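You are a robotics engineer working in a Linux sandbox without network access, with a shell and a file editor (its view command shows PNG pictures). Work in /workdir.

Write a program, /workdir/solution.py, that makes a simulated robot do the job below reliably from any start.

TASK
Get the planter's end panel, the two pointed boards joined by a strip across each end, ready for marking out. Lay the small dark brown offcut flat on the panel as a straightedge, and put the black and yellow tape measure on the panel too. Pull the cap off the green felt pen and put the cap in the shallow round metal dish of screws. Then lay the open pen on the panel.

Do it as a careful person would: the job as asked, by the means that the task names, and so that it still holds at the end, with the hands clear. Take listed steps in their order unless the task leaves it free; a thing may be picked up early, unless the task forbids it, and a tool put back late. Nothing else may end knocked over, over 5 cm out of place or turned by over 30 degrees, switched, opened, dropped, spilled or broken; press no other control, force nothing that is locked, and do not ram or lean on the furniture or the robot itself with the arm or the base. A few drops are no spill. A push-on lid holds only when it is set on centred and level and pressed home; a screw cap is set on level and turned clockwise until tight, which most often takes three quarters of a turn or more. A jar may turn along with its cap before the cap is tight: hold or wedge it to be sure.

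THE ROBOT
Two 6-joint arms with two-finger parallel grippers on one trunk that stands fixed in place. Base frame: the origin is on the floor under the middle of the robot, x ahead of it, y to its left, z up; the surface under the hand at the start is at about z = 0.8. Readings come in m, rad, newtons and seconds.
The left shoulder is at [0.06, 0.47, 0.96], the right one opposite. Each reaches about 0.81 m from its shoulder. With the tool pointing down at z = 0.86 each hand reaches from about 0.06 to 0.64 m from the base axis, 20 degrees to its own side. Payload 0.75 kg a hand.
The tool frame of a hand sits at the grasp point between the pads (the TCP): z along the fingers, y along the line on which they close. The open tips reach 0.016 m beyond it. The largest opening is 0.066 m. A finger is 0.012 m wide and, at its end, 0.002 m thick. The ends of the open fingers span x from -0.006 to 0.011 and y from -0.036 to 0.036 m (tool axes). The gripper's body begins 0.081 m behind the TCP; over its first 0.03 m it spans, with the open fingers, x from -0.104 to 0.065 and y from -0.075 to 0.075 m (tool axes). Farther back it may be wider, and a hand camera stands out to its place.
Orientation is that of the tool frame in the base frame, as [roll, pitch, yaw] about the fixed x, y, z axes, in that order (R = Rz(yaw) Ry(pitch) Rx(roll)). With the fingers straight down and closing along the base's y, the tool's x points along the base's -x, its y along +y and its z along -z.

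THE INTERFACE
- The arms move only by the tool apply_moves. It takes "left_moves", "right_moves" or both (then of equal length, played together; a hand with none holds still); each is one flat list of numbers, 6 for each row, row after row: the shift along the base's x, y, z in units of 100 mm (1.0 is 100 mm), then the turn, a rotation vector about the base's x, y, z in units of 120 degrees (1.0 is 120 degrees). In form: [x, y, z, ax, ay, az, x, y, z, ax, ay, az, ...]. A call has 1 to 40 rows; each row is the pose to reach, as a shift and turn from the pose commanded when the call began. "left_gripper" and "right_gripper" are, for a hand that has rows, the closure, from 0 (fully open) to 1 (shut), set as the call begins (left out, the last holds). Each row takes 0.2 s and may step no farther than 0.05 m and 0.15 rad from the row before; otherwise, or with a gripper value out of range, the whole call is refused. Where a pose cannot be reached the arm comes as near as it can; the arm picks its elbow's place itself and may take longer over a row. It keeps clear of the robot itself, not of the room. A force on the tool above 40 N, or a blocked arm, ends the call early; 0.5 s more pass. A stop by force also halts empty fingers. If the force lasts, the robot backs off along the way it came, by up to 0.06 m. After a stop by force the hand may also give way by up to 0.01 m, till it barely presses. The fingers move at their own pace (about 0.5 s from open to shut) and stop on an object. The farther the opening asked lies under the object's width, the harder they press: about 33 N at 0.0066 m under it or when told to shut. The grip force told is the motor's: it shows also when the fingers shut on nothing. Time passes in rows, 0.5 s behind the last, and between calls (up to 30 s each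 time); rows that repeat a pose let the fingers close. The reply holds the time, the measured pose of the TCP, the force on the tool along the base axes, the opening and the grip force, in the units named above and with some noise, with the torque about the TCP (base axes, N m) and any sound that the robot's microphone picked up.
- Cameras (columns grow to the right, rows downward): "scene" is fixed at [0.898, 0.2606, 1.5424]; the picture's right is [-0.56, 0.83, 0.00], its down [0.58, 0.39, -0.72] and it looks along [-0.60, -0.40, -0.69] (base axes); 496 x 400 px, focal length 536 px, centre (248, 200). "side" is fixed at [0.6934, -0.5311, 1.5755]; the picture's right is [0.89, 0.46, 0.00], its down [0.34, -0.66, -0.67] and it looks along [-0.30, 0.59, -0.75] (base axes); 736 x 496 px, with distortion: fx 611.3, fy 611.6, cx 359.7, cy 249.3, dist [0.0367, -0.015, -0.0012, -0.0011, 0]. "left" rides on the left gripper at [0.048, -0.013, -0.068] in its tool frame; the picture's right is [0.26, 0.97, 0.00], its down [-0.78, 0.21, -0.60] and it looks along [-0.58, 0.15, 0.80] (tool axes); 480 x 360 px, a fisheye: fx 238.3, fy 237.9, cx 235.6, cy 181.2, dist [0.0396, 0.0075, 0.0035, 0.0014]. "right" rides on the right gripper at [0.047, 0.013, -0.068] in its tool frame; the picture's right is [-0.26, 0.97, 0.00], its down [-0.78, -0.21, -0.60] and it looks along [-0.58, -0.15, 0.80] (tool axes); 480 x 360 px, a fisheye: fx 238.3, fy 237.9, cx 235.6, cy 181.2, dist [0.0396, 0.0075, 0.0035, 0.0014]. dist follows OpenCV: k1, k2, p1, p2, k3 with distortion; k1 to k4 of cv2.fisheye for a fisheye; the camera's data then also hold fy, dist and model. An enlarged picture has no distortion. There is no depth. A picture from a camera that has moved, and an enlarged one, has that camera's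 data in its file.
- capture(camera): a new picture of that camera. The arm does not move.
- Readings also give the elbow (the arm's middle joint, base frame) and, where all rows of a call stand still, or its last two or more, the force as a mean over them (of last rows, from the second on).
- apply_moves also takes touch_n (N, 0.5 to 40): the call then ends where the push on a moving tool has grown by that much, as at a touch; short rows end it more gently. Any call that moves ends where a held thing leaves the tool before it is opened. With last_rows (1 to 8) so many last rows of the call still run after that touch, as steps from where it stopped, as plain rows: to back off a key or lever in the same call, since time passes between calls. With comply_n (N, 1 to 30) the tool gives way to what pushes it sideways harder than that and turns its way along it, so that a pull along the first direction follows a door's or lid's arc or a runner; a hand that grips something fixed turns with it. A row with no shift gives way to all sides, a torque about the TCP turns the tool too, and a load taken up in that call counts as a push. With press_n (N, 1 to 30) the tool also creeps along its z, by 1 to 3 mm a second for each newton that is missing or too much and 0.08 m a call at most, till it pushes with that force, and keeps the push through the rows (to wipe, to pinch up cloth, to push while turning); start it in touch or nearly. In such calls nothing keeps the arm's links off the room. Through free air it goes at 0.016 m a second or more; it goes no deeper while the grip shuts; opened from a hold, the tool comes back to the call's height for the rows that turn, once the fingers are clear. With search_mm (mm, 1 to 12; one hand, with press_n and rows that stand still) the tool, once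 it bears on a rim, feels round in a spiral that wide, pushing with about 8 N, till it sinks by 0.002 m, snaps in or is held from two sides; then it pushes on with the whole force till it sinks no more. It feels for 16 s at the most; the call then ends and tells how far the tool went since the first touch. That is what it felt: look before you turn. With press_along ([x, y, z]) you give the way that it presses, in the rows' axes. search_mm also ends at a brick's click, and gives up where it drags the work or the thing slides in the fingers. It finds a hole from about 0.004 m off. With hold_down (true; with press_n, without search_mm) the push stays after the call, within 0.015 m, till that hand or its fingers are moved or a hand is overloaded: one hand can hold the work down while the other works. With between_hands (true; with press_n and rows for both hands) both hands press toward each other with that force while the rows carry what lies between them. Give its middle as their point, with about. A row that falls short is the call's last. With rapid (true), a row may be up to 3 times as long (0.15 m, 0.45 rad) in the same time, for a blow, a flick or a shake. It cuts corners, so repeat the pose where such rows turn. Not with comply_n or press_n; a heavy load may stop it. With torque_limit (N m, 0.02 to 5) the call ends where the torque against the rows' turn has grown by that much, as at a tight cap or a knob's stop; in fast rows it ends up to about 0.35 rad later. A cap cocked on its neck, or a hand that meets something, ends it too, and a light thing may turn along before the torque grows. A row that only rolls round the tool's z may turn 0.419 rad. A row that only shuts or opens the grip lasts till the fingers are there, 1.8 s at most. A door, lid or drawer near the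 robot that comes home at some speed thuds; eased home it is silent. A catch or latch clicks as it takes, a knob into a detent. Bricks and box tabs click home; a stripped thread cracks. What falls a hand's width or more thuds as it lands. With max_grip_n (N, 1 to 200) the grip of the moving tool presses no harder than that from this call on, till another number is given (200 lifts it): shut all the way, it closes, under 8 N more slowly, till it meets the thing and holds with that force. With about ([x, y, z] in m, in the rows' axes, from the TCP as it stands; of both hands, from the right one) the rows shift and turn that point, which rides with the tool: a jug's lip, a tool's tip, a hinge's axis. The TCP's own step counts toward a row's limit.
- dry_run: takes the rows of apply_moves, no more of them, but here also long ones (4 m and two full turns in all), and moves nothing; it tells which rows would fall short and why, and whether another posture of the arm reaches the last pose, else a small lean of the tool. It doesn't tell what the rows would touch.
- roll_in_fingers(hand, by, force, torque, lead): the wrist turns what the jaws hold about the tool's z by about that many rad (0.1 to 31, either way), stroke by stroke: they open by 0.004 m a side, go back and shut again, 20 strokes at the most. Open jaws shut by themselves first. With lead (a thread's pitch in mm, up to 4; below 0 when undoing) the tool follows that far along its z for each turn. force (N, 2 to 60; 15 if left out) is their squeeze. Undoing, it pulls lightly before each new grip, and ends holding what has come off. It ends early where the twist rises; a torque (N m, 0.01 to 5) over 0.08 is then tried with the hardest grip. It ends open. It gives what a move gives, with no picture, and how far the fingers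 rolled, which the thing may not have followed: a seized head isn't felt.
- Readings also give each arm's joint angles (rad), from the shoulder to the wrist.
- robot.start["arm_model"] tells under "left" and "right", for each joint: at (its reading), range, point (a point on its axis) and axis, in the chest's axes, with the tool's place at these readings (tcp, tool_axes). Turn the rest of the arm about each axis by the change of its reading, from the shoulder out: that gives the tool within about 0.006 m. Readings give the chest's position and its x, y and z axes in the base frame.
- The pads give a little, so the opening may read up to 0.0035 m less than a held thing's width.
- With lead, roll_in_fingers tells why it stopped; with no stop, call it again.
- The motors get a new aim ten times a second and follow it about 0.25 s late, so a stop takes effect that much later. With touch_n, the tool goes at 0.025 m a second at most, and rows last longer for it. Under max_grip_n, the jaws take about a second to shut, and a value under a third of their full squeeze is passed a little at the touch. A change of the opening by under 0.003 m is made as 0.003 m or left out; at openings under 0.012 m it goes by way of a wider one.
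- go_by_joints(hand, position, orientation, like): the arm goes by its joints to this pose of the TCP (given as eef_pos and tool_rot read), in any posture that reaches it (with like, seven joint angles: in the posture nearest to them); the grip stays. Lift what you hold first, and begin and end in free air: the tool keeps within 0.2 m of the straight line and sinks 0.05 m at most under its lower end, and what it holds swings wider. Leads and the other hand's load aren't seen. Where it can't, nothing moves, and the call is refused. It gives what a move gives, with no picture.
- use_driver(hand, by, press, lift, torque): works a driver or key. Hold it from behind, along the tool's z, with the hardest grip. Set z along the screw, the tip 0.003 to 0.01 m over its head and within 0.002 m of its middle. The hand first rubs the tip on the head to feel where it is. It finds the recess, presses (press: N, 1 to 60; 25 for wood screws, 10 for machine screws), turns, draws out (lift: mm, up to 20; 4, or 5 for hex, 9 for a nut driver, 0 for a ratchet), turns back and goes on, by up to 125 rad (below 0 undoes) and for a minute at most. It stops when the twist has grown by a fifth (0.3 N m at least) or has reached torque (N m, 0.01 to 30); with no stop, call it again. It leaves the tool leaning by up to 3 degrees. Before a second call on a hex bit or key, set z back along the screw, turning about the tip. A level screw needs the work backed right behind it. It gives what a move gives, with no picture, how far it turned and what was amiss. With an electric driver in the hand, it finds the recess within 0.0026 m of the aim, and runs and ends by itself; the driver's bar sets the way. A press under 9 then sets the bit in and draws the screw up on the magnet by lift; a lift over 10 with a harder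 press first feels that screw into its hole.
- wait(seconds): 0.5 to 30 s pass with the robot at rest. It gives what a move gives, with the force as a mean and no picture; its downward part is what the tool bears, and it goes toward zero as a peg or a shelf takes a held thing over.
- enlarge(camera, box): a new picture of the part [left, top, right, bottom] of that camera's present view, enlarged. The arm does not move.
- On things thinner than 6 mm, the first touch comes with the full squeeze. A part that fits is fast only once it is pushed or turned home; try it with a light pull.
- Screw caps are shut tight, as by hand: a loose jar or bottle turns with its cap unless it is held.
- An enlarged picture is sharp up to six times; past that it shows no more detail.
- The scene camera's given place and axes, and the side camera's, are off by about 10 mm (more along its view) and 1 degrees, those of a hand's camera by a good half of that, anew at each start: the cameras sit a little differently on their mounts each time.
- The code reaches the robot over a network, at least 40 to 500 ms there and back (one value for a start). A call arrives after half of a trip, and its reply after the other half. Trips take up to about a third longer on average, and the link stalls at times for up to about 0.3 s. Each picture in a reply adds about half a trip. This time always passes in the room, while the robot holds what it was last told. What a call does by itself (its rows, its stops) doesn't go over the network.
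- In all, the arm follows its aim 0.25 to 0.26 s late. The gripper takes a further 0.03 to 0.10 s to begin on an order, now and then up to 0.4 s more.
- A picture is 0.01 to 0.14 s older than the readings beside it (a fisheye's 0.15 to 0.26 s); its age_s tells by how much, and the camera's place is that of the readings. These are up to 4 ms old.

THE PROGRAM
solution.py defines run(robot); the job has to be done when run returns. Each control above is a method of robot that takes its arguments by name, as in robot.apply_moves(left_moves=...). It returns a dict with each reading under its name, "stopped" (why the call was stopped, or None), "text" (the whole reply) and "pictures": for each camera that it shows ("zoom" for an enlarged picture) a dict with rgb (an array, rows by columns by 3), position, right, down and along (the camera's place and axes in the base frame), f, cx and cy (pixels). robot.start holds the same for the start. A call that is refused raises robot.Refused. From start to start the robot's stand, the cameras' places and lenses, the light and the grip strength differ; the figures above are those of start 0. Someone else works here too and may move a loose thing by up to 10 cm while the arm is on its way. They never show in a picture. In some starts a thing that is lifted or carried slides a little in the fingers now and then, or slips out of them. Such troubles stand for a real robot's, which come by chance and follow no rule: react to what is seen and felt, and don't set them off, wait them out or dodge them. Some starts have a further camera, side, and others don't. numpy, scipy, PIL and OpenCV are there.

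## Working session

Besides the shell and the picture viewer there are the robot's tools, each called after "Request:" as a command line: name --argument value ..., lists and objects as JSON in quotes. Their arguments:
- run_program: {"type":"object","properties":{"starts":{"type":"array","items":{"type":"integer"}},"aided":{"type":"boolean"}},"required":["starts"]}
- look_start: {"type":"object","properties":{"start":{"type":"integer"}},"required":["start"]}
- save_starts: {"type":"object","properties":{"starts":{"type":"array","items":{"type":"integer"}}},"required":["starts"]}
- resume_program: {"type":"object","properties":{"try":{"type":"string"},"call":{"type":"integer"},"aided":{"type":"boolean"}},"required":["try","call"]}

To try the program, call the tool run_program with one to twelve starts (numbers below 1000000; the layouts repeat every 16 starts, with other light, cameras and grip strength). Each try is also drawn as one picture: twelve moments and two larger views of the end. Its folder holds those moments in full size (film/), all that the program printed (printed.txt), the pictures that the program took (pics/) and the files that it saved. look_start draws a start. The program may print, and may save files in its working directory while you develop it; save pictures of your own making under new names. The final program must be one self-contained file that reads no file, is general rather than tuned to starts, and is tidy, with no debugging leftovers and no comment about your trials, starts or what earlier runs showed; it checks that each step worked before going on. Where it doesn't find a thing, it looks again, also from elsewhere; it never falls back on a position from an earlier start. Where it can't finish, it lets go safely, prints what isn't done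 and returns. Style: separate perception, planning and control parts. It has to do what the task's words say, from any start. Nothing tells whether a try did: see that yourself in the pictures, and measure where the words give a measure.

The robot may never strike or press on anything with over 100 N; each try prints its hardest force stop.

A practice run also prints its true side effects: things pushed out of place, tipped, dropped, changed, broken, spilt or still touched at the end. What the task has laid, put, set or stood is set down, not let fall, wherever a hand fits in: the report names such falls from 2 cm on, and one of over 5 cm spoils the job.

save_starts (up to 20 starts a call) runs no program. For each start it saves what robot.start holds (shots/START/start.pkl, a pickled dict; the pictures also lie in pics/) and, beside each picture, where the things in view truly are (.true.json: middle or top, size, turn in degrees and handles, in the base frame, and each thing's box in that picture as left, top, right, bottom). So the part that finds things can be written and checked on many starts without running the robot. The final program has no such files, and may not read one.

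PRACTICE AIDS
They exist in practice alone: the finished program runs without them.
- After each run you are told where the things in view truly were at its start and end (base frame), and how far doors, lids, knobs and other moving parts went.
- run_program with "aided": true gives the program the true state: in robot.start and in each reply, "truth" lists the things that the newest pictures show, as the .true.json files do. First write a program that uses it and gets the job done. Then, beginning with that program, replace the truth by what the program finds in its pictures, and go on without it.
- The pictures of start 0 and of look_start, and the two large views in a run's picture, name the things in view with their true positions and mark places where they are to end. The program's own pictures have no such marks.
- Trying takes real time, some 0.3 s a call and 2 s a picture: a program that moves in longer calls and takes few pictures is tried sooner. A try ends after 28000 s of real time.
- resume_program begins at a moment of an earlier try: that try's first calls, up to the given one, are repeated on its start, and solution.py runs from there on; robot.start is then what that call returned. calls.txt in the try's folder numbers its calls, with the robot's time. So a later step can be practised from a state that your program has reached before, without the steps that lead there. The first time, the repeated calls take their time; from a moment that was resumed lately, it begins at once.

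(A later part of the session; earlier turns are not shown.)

Request:
run_program --starts '[28,29,30,31,32,33,34,35,36,37,38,39]'

```text
start 28: the program ran to its end; ended at 453 s after 258 calls; force stops 0; side effects: none; picture: runs/020_start28/film.png
truly, at the start (base frame, m): dark offcut middle [0.5, 0.1, 0.81], turned -90.0 degrees; planter end panel middle [0.52, -0.07, 0.819], turned 0.0 degrees; tape measure middle [0.44, -0.25, 0.827], turned 0.0 degrees; felt pen middle [0.32, 0.142, 0.804], turned -91.0 degrees; pen cap middle [0.261, 0.142, 0.805], turned -91.0 degrees; tape lock middle [0.478, -0.25, 0.833], slid to -0.0 (shut 0.0, open 0.008); wood screw middle [0.455, 0.249, 0.807], turned -12.0 degrees; wood screw middle [0.474, 0.249, 0.807], turned -12.0 degrees; wood screw middle [0.467, 0.251, 0.807], turned 168.0 degrees; screw dish middle [0.48, 0.25, 0.808], turned -90.0 degrees; wood screw middle [0.493, 0.249, 0.807], turned -12.0 degrees; wood screw middle [0.486, 0.251, 0.807], turned 168.0 degrees; wood screw middle [0.505, 0.251, 0.807], turned 168.0 degrees; brown screw box left flap middle [0.648, 0.164, 0.91], turned to 6.0 degrees (shut 0.0, open 110.0); brown screw box lock tab middle [0.703, 0.113, 0.912], turned to 22.0 degrees (shut -89.0, open 110.0); brown screw box middle [0.713, 0.142, 0.854], turned -18.0 degrees
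truly, at the end (base frame, m): dark offcut middle [0.45, -0.017, 0.829], turned 0.0 degrees; planter end panel middle [0.52, -0.071, 0.819], turned 0.0 degrees; tape measure middle [0.528, -0.135, 0.845], turned 0.0 degrees; felt pen middle [0.465, -0.075, 0.822], turned 90.0 degrees; pen cap middle [0.477, 0.275, 0.809], turned -81.0 degrees; wood screw middle [0.467, 0.251, 0.807], turned 168.0 degrees; wood screw middle [0.455, 0.249, 0.807], turned -12.0 degrees; wood screw middle [0.486, 0.251, 0.807], turned 168.0 degrees; wood screw middle [0.474, 0.249, 0.807], turned -12.0 degrees; screw dish middle [0.48, 0.25, 0.808], turned -90.0 degrees; started screw middle [0.62, -0.603, 0.845], turned -90.0 degrees; wood screw middle [0.505, 0.251, 0.807], turned 168.0 degrees; wood screw middle [0.493, 0.249, 0.807], turned -12.0 degrees; short batten middle [0.663, -0.603, 0.827], turned 0.0 degrees
truly, parts that move: tape lock slides from 0 (shut) to 8 (open) mm: -0 at the start, -0 to -0 on the way, -0 at the end; brown screw box left flap turns from 0 (shut) to 110 (open) degrees: 6 at the start, 6 to 6 on the way, 6 at the end; brown screw box lock tab turns from -89 (shut) to 110 (open) degrees: 22 at the start, 22 to 22 on the way, 22 at the end; brown screw box lid turns from 0 (shut) to 170 (open) degrees: 177.2 at the start, 177.2 to 177.2 on the way, 177.2 at the end; tape hook slides from 0 (shut) to 56 (open) mm: -0 at the start, -0 to -0 on the way, -0 at the end; brown screw box right flap turns from 0 (shut) to 110 (open) degrees: 14 at the start, 14 to 14 on the way, 14 at the end
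[258] Done: the panel is ready for marking out
258 calls

start 29: the simulator could not run this start; take another

start 30: the program ran to its end; ended at 480 s after 263 calls; force stops 0; side effects: none; picture: runs/020_start30/film.png
truly, at the start (base frame, m): dark offcut middle [0.5, 0.15, 0.81], turned -90.0 degrees; planter end panel middle [0.52, -0.02, 0.819], turned 0.0 degrees; tape measure middle [0.44, -0.2, 0.827], turned 0.0 degrees; felt pen middle [0.32, 0.192, 0.804], turned -91.0 degrees; tape lock middle [0.478, -0.2, 0.833], slid to -0.0 (shut 0.0, open 0.008); tape hook middle [0.45, -0.2, 0.806], slid to -0.0 (shut 0.0, open 0.056); pen cap middle [0.261, 0.192, 0.805], turned -91.0 degrees; wood screw middle [0.455, 0.299, 0.807], turned -12.0 degrees; wood screw middle [0.474, 0.299, 0.807], turned -12.0 degrees; wood screw middle [0.467, 0.301, 0.807], turned 168.0 degrees; screw dish middle [0.48, 0.3, 0.808], turned -90.0 degrees; wood screw middle [0.493, 0.299, 0.807], turned -12.0 degrees; wood screw middle [0.486, 0.301, 0.807], turned 168.0 degrees; wood screw middle [0.505, 0.301, 0.807], turned 168.0 degrees; brown screw box left flap middle [0.648, 0.214, 0.91], turned to 6.0 degrees (shut 0.0, open 110.0); brown screw box lock tab middle [0.703, 0.163, 0.912], turned to 22.0 degrees (shut -89.0, open 110.0)
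truly, at the end (base frame, m): dark offcut middle [0.45, 0.034, 0.829], turned 0.0 degrees; planter end panel middle [0.52, -0.02, 0.819], turned 0.0 degrees; tape measure middle [0.527, -0.082, 0.845], turned -1.0 degrees; felt pen middle [0.463, -0.026, 0.822], turned 91.0 degrees; pen cap middle [0.472, 0.326, 0.809], turned -81.0 degrees; wood screw middle [0.455, 0.299, 0.807], turned -12.0 degrees; wood screw middle [0.467, 0.293, 0.807], turned 165.0 degrees; wood screw middle [0.486, 0.301, 0.807], turned 168.0 degrees; wood screw middle [0.474, 0.299, 0.807], turned -12.0 degrees; screw dish middle [0.48, 0.3, 0.808], turned -90.0 degrees; wood screw middle [0.505, 0.301, 0.807], turned 168.0 degrees; wood screw middle [0.493, 0.299, 0.807], turned -12.0 degrees; started screw middle [0.62, -0.553, 0.845], turned -90.0 degrees; short batten middle [0.663, -0.553, 0.827], turned 0.0 degrees; pointed picket middle [0.619, -0.716, 0.809], turned -90.0 degrees
truly, parts that move: tape lock slides from 0 (shut) to 8 (open) mm: -0 at the start, -0 to -0 on the way, -0 at the end; tape hook slides from 0 (shut) to 56 (open) mm: -0 at the start, -0 to -0 on the way, -0 at the end; brown screw box left flap turns from 0 (shut) to 110 (open) degrees: 6 at the start, 6 to 6 on the way, 6 at the end; brown screw box lock tab turns from -89 (shut) to 110 (open) degrees: 22 at the start, 22 to 22 on the way, 22 at the end; brown screw box lid turns from 0 (shut) to 170 (open) degrees: 177.2 at the start, 177.2 to 177.2 on the way, 177.2 at the end; brown screw box right flap turns from 0 (shut) to 110 (open) degrees: 14 at the start, 14 to 14 on the way, 14 at the end
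[263] Done: the panel is ready for marking out
263 calls

start 31: the program ran to its end; ended at 446 s after 251 calls; force stops 0; side effects: none; picture: runs/020_start31/film.png
truly, at the start (base frame, m): dark offcut middle [0.5, 0.1, 0.81], turned -90.0 degrees; planter end panel middle [0.52, -0.07, 0.819], turned 0.0 degrees; tape measure middle [0.44, -0.25, 0.827], turned 0.0 degrees; felt pen middle [0.32, 0.142, 0.804], turned -91.0 degrees; pen cap middle [0.261, 0.142, 0.805], turned -91.0 degrees; wood screw middle [0.455, 0.249, 0.807], turned -12.0 degrees; wood screw middle [0.474, 0.249, 0.807], turned -12.0 degrees; wood screw middle [0.467, 0.251, 0.807], turned 168.0 degrees; screw dish middle [0.48, 0.25, 0.808], turned -90.0 degrees; wood screw middle [0.493, 0.249, 0.807], turned -12.0 degrees; wood screw middle [0.486, 0.251, 0.807], turned 168.0 degrees; tape lock middle [0.478, -0.25, 0.833], slid to -0.0 (shut 0.0, open 0.008); wood screw middle [0.505, 0.251, 0.807], turned 168.0 degrees; tape hook middle [0.45, -0.25, 0.806], slid to -0.0 (shut 0.0, open 0.056); brown screw box left flap middle [0.648, 0.164, 0.91], turned to 6.0 degrees (shut 0.0, open 110.0); brown screw box lock tab middle [0.703, 0.113, 0.912], turned to 22.0 degrees (shut -89.0, open 110.0)
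truly, at the end (base frame, m): dark offcut middle [0.452, -0.018, 0.829], turned -1.0 degrees; planter end panel middle [0.52, -0.07, 0.819], turned 0.0 degrees; tape measure middle [0.528, -0.133, 0.845], turned 0.0 degrees; felt pen middle [0.467, -0.075, 0.822], turned 90.0 degrees; wood screw middle [0.467, 0.251, 0.807], turned 168.0 degrees; wood screw middle [0.455, 0.249, 0.807], turned -12.0 degrees; wood screw middle [0.486, 0.251, 0.807], turned 168.0 degrees; wood screw middle [0.474, 0.249, 0.807], turned -12.0 degrees; screw dish middle [0.48, 0.25, 0.808], turned -90.0 degrees; wood screw middle [0.505, 0.251, 0.807], turned 168.0 degrees; wood screw middle [0.493, 0.249, 0.807], turned -12.0 degrees; pen cap middle [0.484, 0.222, 0.809], turned -86.0 degrees; short batten middle [0.663, -0.603, 0.827], turned 0.0 degrees
truly, parts that move: tape lock slides from 0 (shut) to 8 (open) mm: -0 at the start, -0 to -0 on the way, -0 at the end; tape hook slides from 0 (shut) to 56 (open) mm: -0 at the start, -0 to -0 on the way, -0 at the end; brown screw box left flap turns from 0 (shut) to 110 (open) degrees: 6 at the start, 6 to 6 on the way, 6 at the end; brown screw box lock tab turns from -89 (shut) to 110 (open) degrees: 22 at the start, 22 to 22 on the way, 22 at the end; brown screw box lid turns from 0 (shut) to 170 (open) degrees: 177.2 at the start, 177.2 to 177.2 on the way, 177.2 at the end; brown screw box right flap turns from 0 (shut) to 110 (open) degrees: 14 at the start, 14 to 14 on the way, 14 at the end
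[251] Done: the panel is ready for marking out
251 calls

start 32: the program ran to its end; ended at 474 s after 256 calls; force stops 0; side effects: none; picture: runs/020_start32/film.png
truly, at the start (base frame, m): dark offcut middle [0.5, 0.1, 0.81], turned -90.0 degrees; planter end panel middle [0.52, -0.07, 0.819], turned 0.0 degrees; tape measure middle [0.44, -0.25, 0.827], turned 0.0 degrees; felt pen middle [0.32, 0.142, 0.804], turned -91.0 degrees; pen cap middle [0.261, 0.142, 0.805], turned -91.0 degrees; wood screw middle [0.455, 0.249, 0.807], turned -12.0 degrees; tape lock middle [0.478, -0.25, 0.833], slid to -0.0 (shut 0.0, open 0.008); tape hook middle [0.45, -0.25, 0.806], slid to -0.0 (shut 0.0, open 0.056); wood screw middle [0.474, 0.249, 0.807], turned -12.0 degrees; wood screw middle [0.467, 0.251, 0.807], turned 168.0 degrees; screw dish middle [0.48, 0.25, 0.808], turned -90.0 degrees; wood screw middle [0.493, 0.249, 0.807], turned -12.0 degrees; wood screw middle [0.486, 0.251, 0.807], turned 168.0 degrees; wood screw middle [0.505, 0.251, 0.807], turned 168.0 degrees; brown screw box left flap middle [0.648, 0.164, 0.91], turned to 6.0 degrees (shut 0.0, open 110.0); brown screw box lock tab middle [0.703, 0.112, 0.912], turned to 22.0 degrees (shut -89.0, open 110.0)
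truly, at the end (base frame, m): dark offcut middle [0.454, -0.032, 0.829], turned -10.0 degrees; planter end panel middle [0.52, -0.07, 0.819], turned 0.0 degrees; tape measure middle [0.528, -0.134, 0.845], turned 0.0 degrees; felt pen middle [0.465, -0.088, 0.822], turned 89.0 degrees; pen cap middle [0.477, 0.276, 0.809], turned -89.0 degrees; wood screw middle [0.467, 0.251, 0.807], turned 168.0 degrees; wood screw middle [0.455, 0.249, 0.807], turned -12.0 degrees; wood screw middle [0.486, 0.251, 0.807], turned 168.0 degrees; wood screw middle [0.474, 0.249, 0.807], turned -12.0 degrees; screw dish middle [0.48, 0.25, 0.808], turned -90.0 degrees; wood screw middle [0.505, 0.251, 0.807], turned 168.0 degrees; wood screw middle [0.493, 0.249, 0.807], turned -12.0 degrees; wood chip middle [0.619, 0.367, 0.801], turned 25.0 degrees; short batten middle [0.663, -0.604, 0.827], turned 0.0 degrees
truly, parts that move: tape lock slides from 0 (shut) to 8 (open) mm: -0 at the start, -0 to -0 on the way, -0 at the end; tape hook slides from 0 (shut) to 56 (open) mm: -0 at the start, -0 to -0 on the way, -0 at the end; brown screw box left flap turns from 0 (shut) to 110 (open) degrees: 6 at the start, 6 to 6 on the way, 6 at the end; brown screw box lock tab turns from -89 (shut) to 110 (open) degrees: 22 at the start, 22 to 22 on the way, 22 at the end; brown screw box lid turns from 0 (shut) to 170 (open) degrees: 177.2 at the start, 177.2 to 177.2 on the way, 177.2 at the end; brown screw box right flap turns from 0 (shut) to 110 (open) degrees: 14 at the start, 14 to 14 on the way, 14 at the end
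[256] Done: the panel is ready for marking out
256 calls

start 33: the program ran to its end; ended at 539 s after 277 calls; force stops 0; side effects: none; picture: runs/020_start33/film.png
truly, at the start (base frame, m): dark offcut middle [0.55, 0.15, 0.81], turned -90.0 degrees; planter end panel middle [0.57, -0.02, 0.819], turned 0.0 degrees; tape measure middle [0.49, -0.2, 0.827], turned 0.0 degrees; felt pen middle [0.37, 0.192, 0.804], turned -91.0 degrees; tape lock middle [0.528, -0.2, 0.833], slid to -0.0 (shut 0.0, open 0.008); pen cap middle [0.311, 0.192, 0.805], turned -91.0 degrees; wood screw middle [0.505, 0.299, 0.807], turned -12.0 degrees; wood screw middle [0.517, 0.301, 0.807], turned 168.0 degrees; screw dish middle [0.53, 0.3, 0.808], turned -90.0 degrees; brown screw box left flap middle [0.698, 0.214, 0.91], turned to 6.0 degrees (shut 0.0, open 110.0); brown screw box lock tab middle [0.753, 0.162, 0.912], turned to 22.0 degrees (shut -89.0, open 110.0)
truly, at the end (base frame, m): dark offcut middle [0.501, 0.033, 0.829], turned 0.0 degrees; planter end panel middle [0.57, -0.02, 0.819], turned 0.0 degrees; tape measure middle [0.578, -0.083, 0.845], turned 0.0 degrees; felt pen middle [0.513, -0.037, 0.822], turned 90.0 degrees; pen cap middle [0.529, 0.326, 0.809], turned -91.0 degrees; wood screw middle [0.517, 0.301, 0.807], turned 168.0 degrees; wood screw middle [0.505, 0.299, 0.807], turned -12.0 degrees; wood screw middle [0.524, 0.299, 0.807], turned -12.0 degrees; wood screw middle [0.536, 0.301, 0.807], turned 168.0 degrees; screw dish middle [0.53, 0.3, 0.808], turned -90.0 degrees; wood screw middle [0.543, 0.299, 0.807], turned -12.0 degrees; wood screw middle [0.555, 0.301, 0.807], turned 168.0 degrees; started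 screw middle [0.67, -0.554, 0.845], turned -90.0 degrees
truly, parts that move: tape lock slides from 0 (shut) to 8 (open) mm: -0 at the start, -0 to -0 on the way, -0 at the end; brown screw box left flap turns from 0 (shut) to 110 (open) degrees: 6 at the start, 6 to 6 on the way, 6 at the end; brown screw box lock tab turns from -89 (shut) to 110 (open) degrees: 22 at the start, 22 to 22 on the way, 22 at the end; brown screw box lid turns from 0 (shut) to 170 (open) degrees: 177.2 at the start, 177.2 to 177.2 on the way, 177.2 at the end; brown screw box right flap turns from 0 (shut) to 110 (open) degrees: 14 at the start, 14 to 14 on the way, 14 at the end; tape hook slides from 0 (shut) to 56 (open) mm: -0 at the start, -0 to -0 on the way, -0 at the end
[277] Done: the panel is ready for marking out
277 calls

start 34: the program ran to its end; ended at 455 s after 255 calls; force stops 0; side effects: none; picture: runs/020_start34/film.png
truly, at the start (base frame, m): dark offcut middle [0.5, 0.15, 0.81], turned -90.0 degrees; planter end panel middle [0.52, -0.02, 0.819], turned 0.0 degrees; tape measure middle [0.44, -0.2, 0.827], turned 0.0 degrees; felt pen middle [0.32, 0.192, 0.804], turned -91.0 degrees; pen cap middle [0.261, 0.192, 0.805], turned -91.0 degrees; tape lock middle [0.478, -0.2, 0.833], slid to -0.0 (shut 0.0, open 0.008); wood screw middle [0.455, 0.299, 0.807], turned -12.0 degrees; tape hook middle [0.45, -0.2, 0.806], slid to -0.0 (shut 0.0, open 0.056); wood screw middle [0.474, 0.299, 0.807], turned -12.0 degrees; wood screw middle [0.467, 0.301, 0.807], turned 168.0 degrees; screw dish middle [0.48, 0.3, 0.808], turned -90.0 degrees; wood screw middle [0.493, 0.299, 0.807], turned -12.0 degrees; wood screw middle [0.486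, 0.301, 0.807], turned 168.0 degrees; wood screw middle [0.505, 0.301, 0.807], turned 168.0 degrees; brown screw box left flap middle [0.648, 0.214, 0.91], turned to 6.0 degrees (shut 0.0, open 110.0); brown screw box lock tab middle [0.703, 0.162, 0.912], turned to 22.0 degrees (shut -89.0, open 110.0)
truly, at the end (base frame, m): dark offcut middle [0.451, 0.032, 0.829], turned 0.0 degrees; planter end panel middle [0.52, -0.02, 0.819], turned 0.0 degrees; tape measure middle [0.528, -0.084, 0.845], turned 0.0 degrees; felt pen middle [0.461, -0.025, 0.822], turned 90.0 degrees; pen cap middle [0.473, 0.324, 0.809], turned -82.0 degrees; wood screw middle [0.467, 0.301, 0.807], turned 168.0 degrees; wood screw middle [0.455, 0.299, 0.807], turned -12.0 degrees; wood screw middle [0.486, 0.301, 0.807], turned 168.0 degrees; wood screw middle [0.474, 0.299, 0.807], turned -12.0 degrees; screw dish middle [0.48, 0.3, 0.808], turned -90.0 degrees; wood screw middle [0.505, 0.301, 0.807], turned 168.0 degrees; wood screw middle [0.493, 0.299, 0.807], turned -12.0 degrees; short batten middle [0.663, -0.554, 0.827], turned 0.0 degrees; pointed picket middle [0.619, -0.716, 0.809], turned -90.0 degrees
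truly, parts that move: tape lock slides from 0 (shut) to 8 (open) mm: -0 at the start, -0 to -0 on the way, -0 at the end; tape hook slides from 0 (shut) to 56 (open) mm: -0 at the start, -0 to -0 on the way, -0 at the end; brown screw box left flap turns from 0 (shut) to 110 (open) degrees: 6 at the start, 6 to 6 on the way, 6 at the end; brown screw box lock tab turns from -89 (shut) to 110 (open) degrees: 22 at the start, 22 to 22 on the way, 22 at the end; brown screw box lid turns from 0 (shut) to 170 (open) degrees: 177.2 at the start, 177.2 to 177.2 on the way, 177.2 at the end
[255] Done: the panel is ready for marking out
255 calls

start 35: the program ran to its end; ended at 575 s after 340 calls; force stops 0; side effects: none; picture: runs/020_start35/film.png
truly, at the start (base frame, m): dark offcut middle [0.5, 0.1, 0.81], turned -90.0 degrees; planter end panel middle [0.52, -0.07, 0.819], turned 0.0 degrees; tape measure middle [0.44, -0.25, 0.827], turned 0.0 degrees; felt pen middle [0.32, 0.142, 0.804], turned -91.0 degrees; pen cap middle [0.261, 0.142, 0.805], turned -91.0 degrees; wood screw middle [0.455, 0.249, 0.807], turned -12.0 degrees; wood screw middle [0.474, 0.249, 0.807], turned -12.0 degrees; wood screw middle [0.467, 0.251, 0.807], turned 168.0 degrees; screw dish middle [0.48, 0.25, 0.808], turned -90.0 degrees; wood screw middle [0.493, 0.249, 0.807], turned -12.0 degrees; wood screw middle [0.486, 0.251, 0.807], turned 168.0 degrees; wood screw middle [0.505, 0.251, 0.807], turned 168.0 degrees; tape lock middle [0.478, -0.25, 0.833], slid to -0.0 (shut 0.0, open 0.008); tape hook middle [0.45, -0.25, 0.806], slid to -0.0 (shut 0.0, open 0.056); brown screw box left flap middle [0.648, 0.164, 0.91], turned to 6.0 degrees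 (shut 0.0, open 110.0); brown screw box lock tab middle [0.703, 0.112, 0.912], turned to 22.0 degrees (shut -89.0, open 110.0)
truly, at the end (base frame, m): dark offcut middle [0.451, -0.017, 0.829], turned -1.0 degrees; planter end panel middle [0.52, -0.07, 0.819], turned 0.0 degrees; tape measure middle [0.528, -0.134, 0.845], turned 0.0 degrees; felt pen middle [0.466, -0.075, 0.822], turned 90.0 degrees; pen cap middle [0.478, 0.276, 0.809], turned -90.0 degrees; wood screw middle [0.467, 0.251, 0.807], turned 168.0 degrees; wood screw middle [0.455, 0.249, 0.807], turned -12.0 degrees; wood screw middle [0.486, 0.251, 0.807], turned 168.0 degrees; wood screw middle [0.474, 0.249, 0.807], turned -12.0 degrees; screw dish middle [0.48, 0.25, 0.808], turned -90.0 degrees; wood screw middle [0.505, 0.251, 0.807], turned 168.0 degrees; wood screw middle [0.493, 0.249, 0.807], turned -12.0 degrees; short batten middle [0.663, -0.604, 0.827], turned 0.0 degrees
truly, parts that move: tape lock slides from 0 (shut) to 8 (open) mm: -0 at the start, -0 to -0 on the way, -0 at the end; tape hook slides from 0 (shut) to 56 (open) mm: -0 at the start, -0 to -0 on the way, -0 at the end; brown screw box left flap turns from 0 (shut) to 110 (open) degrees: 6 at the start, 6 to 6 on the way, 6 at the end; brown screw box lock tab turns from -89 (shut) to 110 (open) degrees: 22 at the start, 22 to 22 on the way, 22 at the end; brown screw box lid turns from 0 (shut) to 170 (open) degrees: 177.2 at the start, 177.2 to 177.2 on the way, 177.2 at the end; brown screw box right flap turns from 0 (shut) to 110 (open) degrees: 14 at the start, 14 to 14 on the way, 14 at the end
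[56] no hand can take the offcut as it lies; making way
[340] Done: the panel is ready for marking out
340 calls

start 36: the program ran to its end; ended at 453 s after 260 calls; force stops 0; side effects: none; picture: runs/020_start36/film.png
truly, at the start (base frame, m): dark offcut middle [0.55, 0.15, 0.81], turned -90.0 degrees; planter end panel middle [0.57, -0.02, 0.819], turned 0.0 degrees; tape measure middle [0.49, -0.2, 0.827], turned 0.0 degrees; felt pen middle [0.37, 0.192, 0.804], turned -91.0 degrees; pen cap middle [0.311, 0.192, 0.805], turned -91.0 degrees; wood screw middle [0.505, 0.299, 0.807], turned -12.0 degrees; wood screw middle [0.524, 0.299, 0.807], turned -12.0 degrees; wood screw middle [0.517, 0.301, 0.807], turned 168.0 degrees; screw dish middle [0.53, 0.3, 0.808], turned -90.0 degrees; wood screw middle [0.543, 0.299, 0.807], turned -12.0 degrees; wood screw middle [0.536, 0.301, 0.807], turned 168.0 degrees; wood screw middle [0.555, 0.301, 0.807], turned 168.0 degrees; tape lock middle [0.528, -0.2, 0.833], slid to -0.0 (shut 0.0, open 0.008); brown screw box left flap middle [0.698, 0.214, 0.91], turned to 6.0 degrees (shut 0.0, open 110.0); brown screw box lock tab middle [0.753, 0.162, 0.912], turned to 22.0 degrees (shut -89.0, open 110.0)
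truly, at the end (base frame, m): dark offcut middle [0.499, 0.033, 0.829], turned 1.0 degrees; planter end panel middle [0.57, -0.019, 0.819], turned 0.0 degrees; tape measure middle [0.576, -0.083, 0.845], turned 1.0 degrees; felt pen middle [0.515, -0.037, 0.822], turned 91.0 degrees; wood screw middle [0.517, 0.301, 0.807], turned 168.0 degrees; wood screw middle [0.505, 0.299, 0.807], turned -12.0 degrees; pen cap middle [0.536, 0.323, 0.809], turned -91.0 degrees; wood screw middle [0.524, 0.299, 0.807], turned -12.0 degrees; wood screw middle [0.536, 0.3, 0.807], turned 168.0 degrees; screw dish middle [0.53, 0.3, 0.808], turned -90.0 degrees; wood screw middle [0.543, 0.299, 0.807], turned -12.0 degrees; wood screw middle [0.555, 0.301, 0.807], turned 168.0 degrees; wood chip middle [0.669, 0.417, 0.801], turned 25.0 degrees
truly, parts that move: tape lock slides from 0 (shut) to 8 (open) mm: -0 at the start, -0 to -0 on the way, -0 at the end; brown screw box left flap turns from 0 (shut) to 110 (open) degrees: 6 at the start, 6 to 6 on the way, 6 at the end; brown screw box lock tab turns from -89 (shut) to 110 (open) degrees: 22 at the start, 22 to 22 on the way, 22 at the end; brown screw box lid turns from 0 (shut) to 170 (open) degrees: 177.2 at the start, 177.2 to 177.2 on the way, 177.2 at the end; tape hook slides from 0 (shut) to 56 (open) mm: -0 at the start, -0 to -0 on the way, -0 at the end; brown screw box right flap turns from 0 (shut) to 110 (open) degrees: 14 at the start, 14 to 14 on the way, 14 at the end
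[260] Done: the panel is ready for marking out
260 calls

start 37: the program ran to its end; ended at 596 s after 287 calls; force stops 0; side effects: none; picture: runs/020_start37/film.png
truly, at the start (base frame, m): dark offcut middle [0.5, 0.15, 0.81], turned -90.0 degrees; planter end panel middle [0.52, -0.02, 0.819], turned 0.0 degrees; tape measure middle [0.44, -0.2, 0.827], turned 0.0 degrees; felt pen middle [0.32, 0.192, 0.804], turned -91.0 degrees; tape lock middle [0.478, -0.2, 0.833], slid to -0.0 (shut 0.0, open 0.008); tape hook middle [0.45, -0.2, 0.806], slid to -0.0 (shut 0.0, open 0.056); pen cap middle [0.261, 0.192, 0.805], turned -91.0 degrees; wood screw middle [0.455, 0.299, 0.807], turned -12.0 degrees; wood screw middle [0.474, 0.299, 0.807], turned -12.0 degrees; wood screw middle [0.467, 0.301, 0.807], turned 168.0 degrees; screw dish middle [0.48, 0.3, 0.808], turned -90.0 degrees; wood screw middle [0.493, 0.299, 0.807], turned -12.0 degrees; wood screw middle [0.486, 0.301, 0.807], turned 168.0 degrees; wood screw middle [0.505, 0.301, 0.807], turned 168.0 degrees; brown screw box left flap middle [0.648, 0.214, 0.91], turned to 6.0 degrees (shut 0.0, open 110.0); brown screw box lock tab middle [0.703, 0.163, 0.912], turned to 22.0 degrees (shut -89.0, open 110.0)
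truly, at the end (base frame, m): dark offcut middle [0.453, 0.033, 0.829], turned 0.0 degrees; planter end panel middle [0.52, -0.02, 0.819], turned 0.0 degrees; tape measure middle [0.527, -0.084, 0.845], turned 0.0 degrees; felt pen middle [0.464, -0.025, 0.822], turned 90.0 degrees; pen cap middle [0.477, 0.327, 0.809], turned -79.0 degrees; wood screw middle [0.467, 0.301, 0.807], turned 168.0 degrees; wood screw middle [0.455, 0.299, 0.807], turned -12.0 degrees; wood screw middle [0.486, 0.301, 0.807], turned 168.0 degrees; wood screw middle [0.474, 0.299, 0.807], turned -12.0 degrees; screw dish middle [0.48, 0.3, 0.808], turned -90.0 degrees; wood screw middle [0.505, 0.301, 0.807], turned 168.0 degrees; wood screw middle [0.493, 0.299, 0.807], turned -12.0 degrees; wood chip middle [0.619, 0.417, 0.801], turned 25.0 degrees; short batten middle [0.663, -0.553, 0.827], turned 0.0 degrees; pointed picket middle [0.619, -0.716, 0.809], turned -90.0 degrees
truly, parts that move: tape lock slides from 0 (shut) to 8 (open) mm: -0 at the start, -0 to -0 on the way, -0 at the end; tape hook slides from 0 (shut) to 56 (open) mm: -0 at the start, -0 to -0 on the way, -0 at the end; brown screw box left flap turns from 0 (shut) to 110 (open) degrees: 6 at the start, 6 to 6 on the way, 6 at the end; brown screw box lock tab turns from -89 (shut) to 110 (open) degrees: 22 at the start, 22 to 22 on the way, 22 at the end; brown screw box lid turns from 0 (shut) to 170 (open) degrees: 177.2 at the start, 177.2 to 177.2 on the way, 177.2 at the end; brown screw box right flap turns from 0 (shut) to 110 (open) degrees: 14 at the start, 14 to 14 on the way, 14 at the end
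[55] no hand can take the offcut as it lies; making way
[287] Done: the panel is ready for marking out
287 calls

start 38: the program ran to its end; ended at 579 s after 276 calls; force stops 0; side effects: none; picture: runs/020_start38/film.png
truly, at the start (base frame, m): dark offcut middle [0.5, 0.1, 0.81], turned -90.0 degrees; planter end panel middle [0.52, -0.07, 0.819], turned 0.0 degrees; tape measure middle [0.44, -0.25, 0.827], turned 0.0 degrees; felt pen middle [0.32, 0.142, 0.804], turned -91.0 degrees; pen cap middle [0.261, 0.142, 0.805], turned -91.0 degrees; tape lock middle [0.478, -0.25, 0.833], slid to -0.0 (shut 0.0, open 0.008); tape hook middle [0.45, -0.25, 0.806], slid to -0.0 (shut 0.0, open 0.056); wood screw middle [0.455, 0.249, 0.807], turned -12.0 degrees; wood screw middle [0.474, 0.249, 0.807], turned -12.0 degrees; wood screw middle [0.467, 0.251, 0.807], turned 168.0 degrees; screw dish middle [0.48, 0.25, 0.808], turned -90.0 degrees; wood screw middle [0.493, 0.249, 0.807], turned -12.0 degrees; wood screw middle [0.486, 0.251, 0.807], turned 168.0 degrees; wood screw middle [0.505, 0.251, 0.807], turned 168.0 degrees; brown screw box left flap middle [0.648, 0.164, 0.91], turned to 6.0 degrees (shut 0.0, open 110.0); wood chip middle [0.628, -0.222, 0.801], turned -30.0 degrees
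truly, at the end (base frame, m): dark offcut middle [0.455, -0.039, 0.829], turned -14.0 degrees; planter end panel middle [0.52, -0.07, 0.819], turned 0.0 degrees; tape measure middle [0.527, -0.133, 0.845], turned 0.0 degrees; felt pen middle [0.466, -0.101, 0.822], turned 90.0 degrees; pen cap middle [0.479, 0.274, 0.809], turned -90.0 degrees; wood screw middle [0.467, 0.251, 0.807], turned 168.0 degrees; wood screw middle [0.455, 0.249, 0.807], turned -12.0 degrees; wood screw middle [0.486, 0.251, 0.807], turned 168.0 degrees; wood screw middle [0.474, 0.249, 0.807], turned -12.0 degrees; screw dish middle [0.48, 0.25, 0.808], turned -90.0 degrees; wood screw middle [0.505, 0.251, 0.807], turned 168.0 degrees; wood screw middle [0.493, 0.249, 0.807], turned -12.0 degrees; short batten middle [0.663, -0.604, 0.827], turned 0.0 degrees
truly, parts that move: tape lock slides from 0 (shut) to 8 (open) mm: -0 at the start, -0 to -0 on the way, -0 at the end; tape hook slides from 0 (shut) to 56 (open) mm: -0 at the start, -0 to -0 on the way, -0 at the end; brown screw box left flap turns from 0 (shut) to 110 (open) degrees: 6 at the start, 6 to 6 on the way, 6 at the end; brown screw box lid turns from 0 (shut) to 170 (open) degrees: 177.2 at the start, 177.2 to 177.2 on the way, 177.2 at the end; brown screw box lock tab turns from -89 (shut) to 110 (open) degrees: 22 at the start, 22 to 22 on the way, 22 at the end; brown screw box right flap turns from 0 (shut) to 110 (open) degrees: 14 at the start, 14 to 14 on the way, 14 at the end
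[276] Done: the panel is ready for marking out
276 calls

start 39: the program ran to its end; ended at 564 s after 264 calls; force stops 0; side effects: none; picture: runs/020_start39/film.png
truly, at the start (base frame, m): dark offcut middle [0.55, 0.15, 0.81], turned -90.0 degrees; planter end panel middle [0.57, -0.02, 0.819], turned 0.0 degrees; tape measure middle [0.49, -0.2, 0.827], turned 0.0 degrees; felt pen middle [0.37, 0.192, 0.804], turned -91.0 degrees; tape lock middle [0.528, -0.2, 0.833], slid to -0.0 (shut 0.0, open 0.008); tape hook middle [0.5, -0.2, 0.806], slid to -0.0 (shut 0.0, open 0.056); pen cap middle [0.311, 0.192, 0.805], turned -91.0 degrees; wood chip middle [0.678, -0.172, 0.801], turned -30.0 degrees
truly, at the end (base frame, m): dark offcut middle [0.502, 0.032, 0.829], turned 0.0 degrees; planter end panel middle [0.57, -0.02, 0.819], turned 0.0 degrees; tape measure middle [0.579, -0.081, 0.845], turned 2.0 degrees; felt pen middle [0.515, -0.037, 0.822], turned 91.0 degrees; pen cap middle [0.529, 0.327, 0.809], turned -90.0 degrees; wood screw middle [0.517, 0.301, 0.807], turned 168.0 degrees; wood screw middle [0.505, 0.299, 0.807], turned -12.0 degrees; wood screw middle [0.524, 0.299, 0.807], turned -12.0 degrees; wood screw middle [0.536, 0.301, 0.807], turned 168.0 degrees; screw dish middle [0.53, 0.3, 0.808], turned -90.0 degrees; wood screw middle [0.543, 0.299, 0.807], turned -12.0 degrees; wood screw middle [0.555, 0.301, 0.807], turned 168.0 degrees
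truly, parts that move: tape lock slides from 0 (shut) to 8 (open) mm: -0 at the start, -0 to -0 on the way, -0 at the end; tape hook slides from 0 (shut) to 56 (open) mm: -0 at the start, -0 to -0 on the way, -0 at the end; brown screw box left flap turns from 0 (shut) to 110 (open) degrees: 6 at the start, 6 to 6 on the way, 6 at the end; brown screw box lock tab turns from -89 (shut) to 110 (open) degrees: 22 at the start, 22 to 22 on the way, 22 at the end; brown screw box lid turns from 0 (shut) to 170 (open) degrees: 177.2 at the start, 177.2 to 177.2 on the way, 177.2 at the end; brown screw box right flap turns from 0 (shut) to 110 (open) degrees: 14 at the start, 14 to 14 on the way, 14 at the end
[264] Done: the panel is ready for marking out
264 calls
```

```bash
cd /workdir/runs; ls 020_start38; sed -n 1,200p 020_start38/log.txt | cut -c1-170 | sed -n 28,110p
```

```text
calls.txt
film
film.png
log.txt
pics
printed.txt
rec.pkl
solution.py
[48] move left [496.  99. 899.] yaw -90 lean 35 miss [-0.9  0.3 -0.7] 0.5deg n=2 F=[-18.7, 11.1, -0.7] w=0.0659 t=140.9
[52] move left [498.  98. 866.] yaw -90 lean 35 miss [ 0.9 -0.9  0.5] 0.5deg n=4 F=[-1.3, -0.7, -9.2] w=0.0659 t=146.6
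  [56] #8 confirm PANEL 3 -> PANEL [516.1 -71.9 800. ] yaw -0.1 pitch 0 c=0.55 d=0.6 s=0.60/1.3 0.1s
  [56] #11 confirm OFFCUT 3 -> OFFCUT [497.4  98.3 810.5] yaw 89.9 pitch 0 c=0.81 d=1.0 s=0.85/1.7 0.1s
  [56] #13 confirm PEN 3 -> PEN [310.5 140.4 805.2] yaw -0.9 pitch -0 c=0.77 d=1.2 s=0.92/1.0 0.0s
[57] grip left [499.  98. 870.] yaw -90 lean 35  n=1 F=[6.9, -3.4, -6.1] w=0.0659 t=151.6
[59] move left [497.  98. 841.] yaw -90 lean 35 miss [ 0.  -0.1  0.2] 0.4deg n=2 F=[4.6, -2.5, 5.3] w=0.0659 t=154.8
[63] lower left [497.  98. 820.] yaw -91 lean 35 miss [-0.  -0.7 -1.4] 0.5deg n=6 F=[-5.8, 2.9, 4.0] w=0.0659 t=160.1
[64] grip left [497.  98. 820.] yaw -90 lean 35  n=1 F=[-15.4, 8.4, 3.4] w=0.049 t=161.6
[66] move left [497.  98. 841.] yaw -90 lean 35 miss [-0.2  0.1 -0.4] 0.1deg n=2 F=[-0.1, -0.6, -8.8] w=0.049 t=164.7
[67] move left [497.  98. 869.] yaw -90 lean 36 miss [ 0.2 -0.2 -0.4] 0.1deg n=1 F=[-3.2, 1.5, -10.8] w=0.049 t=166.7
[69] move left [446. -19. 866.] yaw 0 lean 34 miss [-0.7 -1.1 -1. ] 1.2deg n=2 F=[1.6, -2.3, 5.2] w=0.049 t=175.5
  [73] #14 confirm_held OFFCUT 3 -> OFFCUT [ 6.8 -0.1  7. ] yaw 0.2 pitch -35 c=0.00 d=1.3 s=0.78/1.4 0.5s
  [73] #15 confirm PANEL 3 -> PANEL [515.9 -72.  800. ] yaw -0.1 pitch -0 c=0.55 d=0.5 s=0.55/1.4 0.1s
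  [73] #16 confirm DISH 3 -> DISH [477.4 248.1 800. ] yaw 0.0 pitch -0 c=0.57 d=0.5 s=0.64/1.4 0.0s
  [73] #18 confirm TAPE_STANDING 3 -> TAPE_STANDING [ 437.9 -251.2  827. ] yaw 0.4 pitch -0 c=0.69 d=0.7 s=0.58/2.0 0.0s
  [73] #19 confirm PEN 3 -> PEN [309.9 141.6 805.2] yaw -0.9 pitch -0 c=0.77 d=0.5 s=0.82/1.1 0.0s
[76] move left [448. -18. 861.] yaw -0 lean 35 miss [ 0.4 -0.6  1.9] 0.3deg n=3 F=[5.3, -11.2, -4.2] w=0.049 t=183.7
[84] lower left [448. -19. 838.] yaw 0 lean 36 miss [ 0.7 -0.7 -0.9] 0.4deg n=11 F=[-9.2, 15.1, 7.2] w=0.049 t=194.5
[85] grip left [447. -20. 838.] yaw -0 lean 36  n=1 F=[-7.8, 12.7, 7.4] w=0.0587 t=195.9
[87] move left [447. -19. 858.] yaw -0 lean 35 miss [0.3 0.5 0.1] 0.2deg n=2 F=[-1.9, 4.2, -8.6] w=0.059 t=199.3
[88] move left [448. -20. 893.] yaw -0 lean 36 miss [ 1.  -0.5  0.4] 0.3deg n=1 F=[-2.3, 3.3, -8.7] w=0.059 t=201.3
[90] move left [448. -20. 903.] yaw 0 lean 36 miss [-0.1 -0.4  3.1] 0.5deg n=2 F=[13.5, -27.4, -0.7] w=0.059 t=204.0
[92] move left [ 297.  500. 1050.] yaw 0 lean 0 miss [-3.3 -0.2 -0.3] 0.2deg n=2 F=[1.3, -2.0, -9.6] w=0.059 t=210.4
[94] move right [399. -42. 920.] yaw 14 lean 10 miss [1.9 1.9 3.2] 0.2deg n=2 F=[-14.5, -20.3, -3.2] w=0.0659 t=216.5
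[97] move right [456. -75. 917.] yaw 85 lean 10 miss [1.6 0.2 0.3] 0.7deg n=1 F=[-19.4, -17.5, -4.6] w=0.0659 t=223.4
  [101] #20 find offcut 4 -> OFFCUT [445.9 -19.  829.5] yaw -0.1 pitch -0 c=0.68 s=0.71/3.5 0.7s
  [101] #21 confirm PANEL 4 -> PANEL [515.5 -71.7 800. ] yaw -0.2 pitch 0 c=0.55 d=0.6 s=0.53/3.0 0.1s
  [101] #22 confirm DISH 4 -> DISH [477.5 247.3 800. ] yaw 0.0 pitch -0 c=0.57 d=1.2 s=0.55/2.6 0.1s
  [101] #24 confirm TAPE_STANDING 4 -> TAPE_STANDING [ 437.7 -251.1  827. ] yaw 0.5 pitch -0 c=0.69 d=0.5 s=0.49/2.0 0.0s
  [101] #25 confirm PEN 4 -> PEN [310.2 141.6 805.2] yaw -1.2 pitch -0 c=0.77 d=0.8 s=0.83/1.3 0.0s
  [101] #26 confirm OFFCUT 4 -> OFFCUT [445.9 -19.  829.5] yaw -0.1 pitch -0 c=0.68 d=0.0 s=0.67/3.5 0.0s
[103] move right [ 436. -254.  896.] yaw 0 lean 25 miss [-1.9 -3.3 -3.5] 0.5deg n=2 F=[12.2, 10.5, -2.5] w=0.0659 t=234.6
[106] move right [ 438. -251.  880.] yaw 0 lean 25 miss [ 0.7  0.1 -0.5] 0.3deg n=3 F=[-10.0, -7.8, 0.4] w=0.0659 t=238.8
  [110] #27 confirm PANEL 3 -> PANEL [516.3 -71.6 800. ] yaw -0.4 pitch 0 c=0.55 d=1.3 s=0.56/1.4 0.2s
  [110] #30 confirm TAPE_STANDING 3 -> TAPE_STANDING [ 437.5 -251.   827. ] yaw -0.1 pitch -0 c=0.69 d=0.1 s=0.68/2.7 0.0s
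  [110] #32 confirm OFFCUT 3 -> OFFCUT [446.7 -19.8 829.5] yaw 0.2 pitch -0 c=0.68 d=1.3 s=0.76/2.0 0.0s
[111] grip right [ 439. -250.  880.] yaw 0 lean 25  n=1 F=[-3.7, -3.2, 2.1] w=0.0562 t=244.1
[112] move right [ 438. -250.  857.] yaw -0 lean 25 miss [0.3 1.5 1.1] 0.2deg n=1 F=[1.7, 3.7, 6.0] w=0.0562 t=246.0
[117] lower right [ 439. -251.  834.] yaw -0 lean 25 miss [ 1.6 -0.3 -1.4] 0.3deg n=6 F=[1.1, 3.0, 6.0] w=0.0562 t=252.6
[118] grip right [ 439. -251.  834.] yaw 0 lean 25  n=1 F=[3.3, 4.8, 11.1] w=0.0335 t=254.0
[120] move right [ 439. -251.  856.] yaw -0 lean 25 miss [ 0.   0.3 -0.3] 0.3deg n=2 F=[0.2, -0.2, -11.6] w=0.0335 t=257.3
[121] move right [ 439. -250.  865.] yaw -0 lean 25 miss [ 0.1  0.5 -0.3] 0.3deg n=1 F=[1.7, -0.2, -12.7] w=0.0335 t=258.8
[124] move right [ 525. -136.  880.] yaw 0 lean 25 miss [-0.6  0.2 -0.8] 0.3deg n=3 F=[1.8, 3.0, 3.3] w=0.0335 t=264.5
  [128] #33 confirm_held TAPE_STANDING 3 -> TAPE_STANDING [ 4.6 -0.1  4.3] yaw -178.5 pitch 26 c=0.00 d=2.3 s=0.65/1.6 0.5s
  [128] #34 confirm PANEL 3 -> PANEL [515.8 -71.4 800. ] yaw -0.3 pitch -0 c=0.55 d=1.0 s=0.55/1.7 0.2s
  [128] #35 confirm DISH 3 -> DISH [477.7 247.2 800. ] yaw 0.0 pitch -0 c=0.57 d=1.5 s=0.50/1.0 0.0s
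  [128] #38 confirm OFFCUT 3 -> OFFCUT [445.9 -20.  829.5] yaw 0.4 pitch -0 c=0.68 d=1.4 s=0.68/1.4 0.1s
[129] move right [ 524. -137.  871.] yaw 0 lean 25 miss [-0.7 -1.5 -2.1] 0.7deg n=1 F=[-6.6, -6.9, 1.7] w=0.0335 t=270.0
[134] lower right [ 526. -134.  852.] yaw -0 lean 26 miss [ 1.2  1.  -0.9] 0.6deg n=6 F=[7.9, 7.0, 11.0] w=0.0335 t=276.6
[135] grip right [ 525. -135.  848.] yaw -0 lean 26  n=1 F=[0.5, 0.6, 4.2] w=0.0436 t=278.0
[137] move right [ 525. -134.  871.] yaw -0 lean 26 miss [-0.   0.6  2.4] 0.5deg n=2 F=[16.4, 14.2, -3.4] w=0.0436 t=281.5
[138] move right [ 524. -134.  905.] yaw -0 lean 26 miss [-1.3  0.2 -0.8] 0.2deg n=1 F=[2.5, 0.7, -8.1] w=0.0436 t=283.4
[139] move right [ 491. -146.  932.] yaw 1 lean 1 miss [0.6 1.5 7.6] 0.7deg n=1 F=[-20.8, -14.9, -4.8] w=0.0436 t=285.9
[140] grip right [ 491. -146.  932.] yaw 1 lean 1  n=1 F=[-7.6, -5.9, -0.2] w=0.0659 t=287.4
[143] move right [ 526. -170.  928.] yaw 71 lean 1 miss [0.6 0.5 3. ] 0.5deg n=1 F=[-16.5, -11.2, -2.1] w=0.0659 t=293.9
  [147] #39 find tape 4 -> TAPE_STANDING [ 524.8 -134.8  846. ] yaw 0.2 pitch 0 c=0.69 s=0.72/3.4 1.6s
  [147] #40 confirm PANEL 4 -> PANEL [515.7 -70.8 800. ] yaw -0.2 pitch -0 c=0.55 d=0.9 s=0.51/2.6 0.1s
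  [147] #44 confirm OFFCUT 4 -> OFFCUT [446.1 -19.7 829.5] yaw 0.6 pitch -0 c=0.68 d=1.3 s=0.67/1.8 0.1s
  [147] #45 confirm TAPE_STANDING 4 -> TAPE_STANDING [ 524.8 -134.8  846. ] yaw 0.1 pitch 0 c=0.69 d=0.1 s=0.69/3.4 0.0s
[148] move right [ 299. -497. 1043.] yaw 0 lean 1 miss [-0.9  3.5 -7.2] 0.6deg n=1 F=[13.9, 0.1, 4.8] w=0.0659 t=313.7
[150] move left [254. 140. 899.] yaw -1 lean 32 miss [-0.1 -1.9 -1.2] 0.2deg n=2 F=[-2.3, 10.2, 3.3] w=0.059 t=320.6
[151] move left [255. 140. 860.] yaw -0 lean 32 miss [ 0.9 -2.2 -1.8] 0.5deg n=1 F=[-0.2, -3.7, 6.4] w=0.059 t=322.8
  [155] #47 confirm DISH 3 -> DISH [477.1 247.7 800. ] yaw 0.0 pitch -0 c=0.57 d=0.9 s=0.63/1.2 8.0s
  [155] #49 confirm PEN 3 -> PEN [310.  141.2 805.2] yaw -0.6 pitch -0 c=0.77 d=0.5 s=0.83/3.0 0.1s
  [155] #50 confirm OFFCUT 3 -> OFFCUT [444.9 -19.5 829.5] yaw 0.3 pitch -0 c=0.68 d=1.4 s=0.70/1.2 0.0s
[156] grip left [256. 141. 858.] yaw -0 lean 32  n=1 F=[-2.1, 2.0, 3.0] w=0.032 t=327.7
[157] move left [255. 142. 835.] yaw -1 lean 32 miss [ 0.3  0.5 -1.9] 0.3deg n=1 F=[-0.4, -4.0, 6.0] w=0.032 t=329.6
[161] lower left [255. 142. 814.] yaw -0 lean 32 miss [ 0.4  0.6 -2.6] 0.4deg n=5 F=[-0.3, -1.9, 6.0] w=0.032 t=336.1
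[162] grip left [255. 142. 814.] yaw -0 lean 32  n=1 F=[-0.8, 2.1, 6.1] w=0.0094 t=337.9
[164] move left [255. 143. 836.] yaw -0 lean 32 miss [-0.1  0.4  0.1] 0.4deg n=2 F=[1.2, 2.9, -9.9] w=0.0094 t=341.5
[165] move left [255. 144. 919.] yaw -0 lean 32 miss [ 0.2  1.1 -0.7] 0.3deg n=1 F=[-0.9, 0.9, -9.8] w=0.0094 t=345.6
[168] move left [424. 109. 923.] yaw -108 lean 32 miss [ 1.5 -2.1  3. ] 0.5deg n=3 F=[-1.3, -0.5, 4.0] w=0.0094 t=357.6
[169] move left [424. 111. 874.] yaw -108 lean 32 miss [1.5 0.2 1.5] 0.7deg n=1 F=[3.7, -2.9, 5.3] w=0.0094 t=360.1
  [171] #52 confirm PANEL 2 -> PANEL [516.3 -71.9 800. ] yaw -0.1 pitch 0 c=0.55 d=1.1 s=0.55/1.3 0.1s
  [171] #53 confirm DISH 2 -> DISH [477.7 248.1 800. ] yaw 0.0 pitch -0 c=0.57 d=0.7 s=0.61/1.2 0.0s
  [171] #55 confirm OFFCUT 2 -> OFFCUT [445.9 -19.6 829.5] yaw 0.2 pitch -0 c=0.68 d=0.9 s=0.72/1.9 0.0s
  [171] #56 confirm TAPE_STANDING 2 -> TAPE_STANDING [ 525.4 -135.2  846. ] yaw -0.2 pitch 0 c=0.69 d=0.9 s=0.60/1.6 0.0s
[172] grip right [ 297. -498. 1044.] yaw -0 lean 0  n=1 F=[5.8, -1.1, 3.9] w=0.04 t=364.1
[174] move right [340.  -7. 934.] yaw 73 lean 35 miss [-0.2 -0.9  2. ] 0.4deg n=2 F=[-8.7, -13.7, 0.7] w=0.04 t=370.6
[177] move right [387.  -7. 912.] yaw 73 lean 35 miss [-0.2 -1.4  0. ] 0.2deg n=1 F=[-12.7, -13.5, -0.2] w=0.04 t=375.0
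  [179] #57 confirm_held PEN 4 -> PEN [-43.3  -0.8  36.4] yaw 179.9 pitch 31 c=0.00 d=1.8 s=0.88/2.4 0.8s
[184] move right [393.  21. 873.] yaw 73 lean 35 miss [-0.8  2.1  1.4] 0.2deg n=5 F=[-1.9, -1.5, -8.8] w=0.04 t=389.2
```

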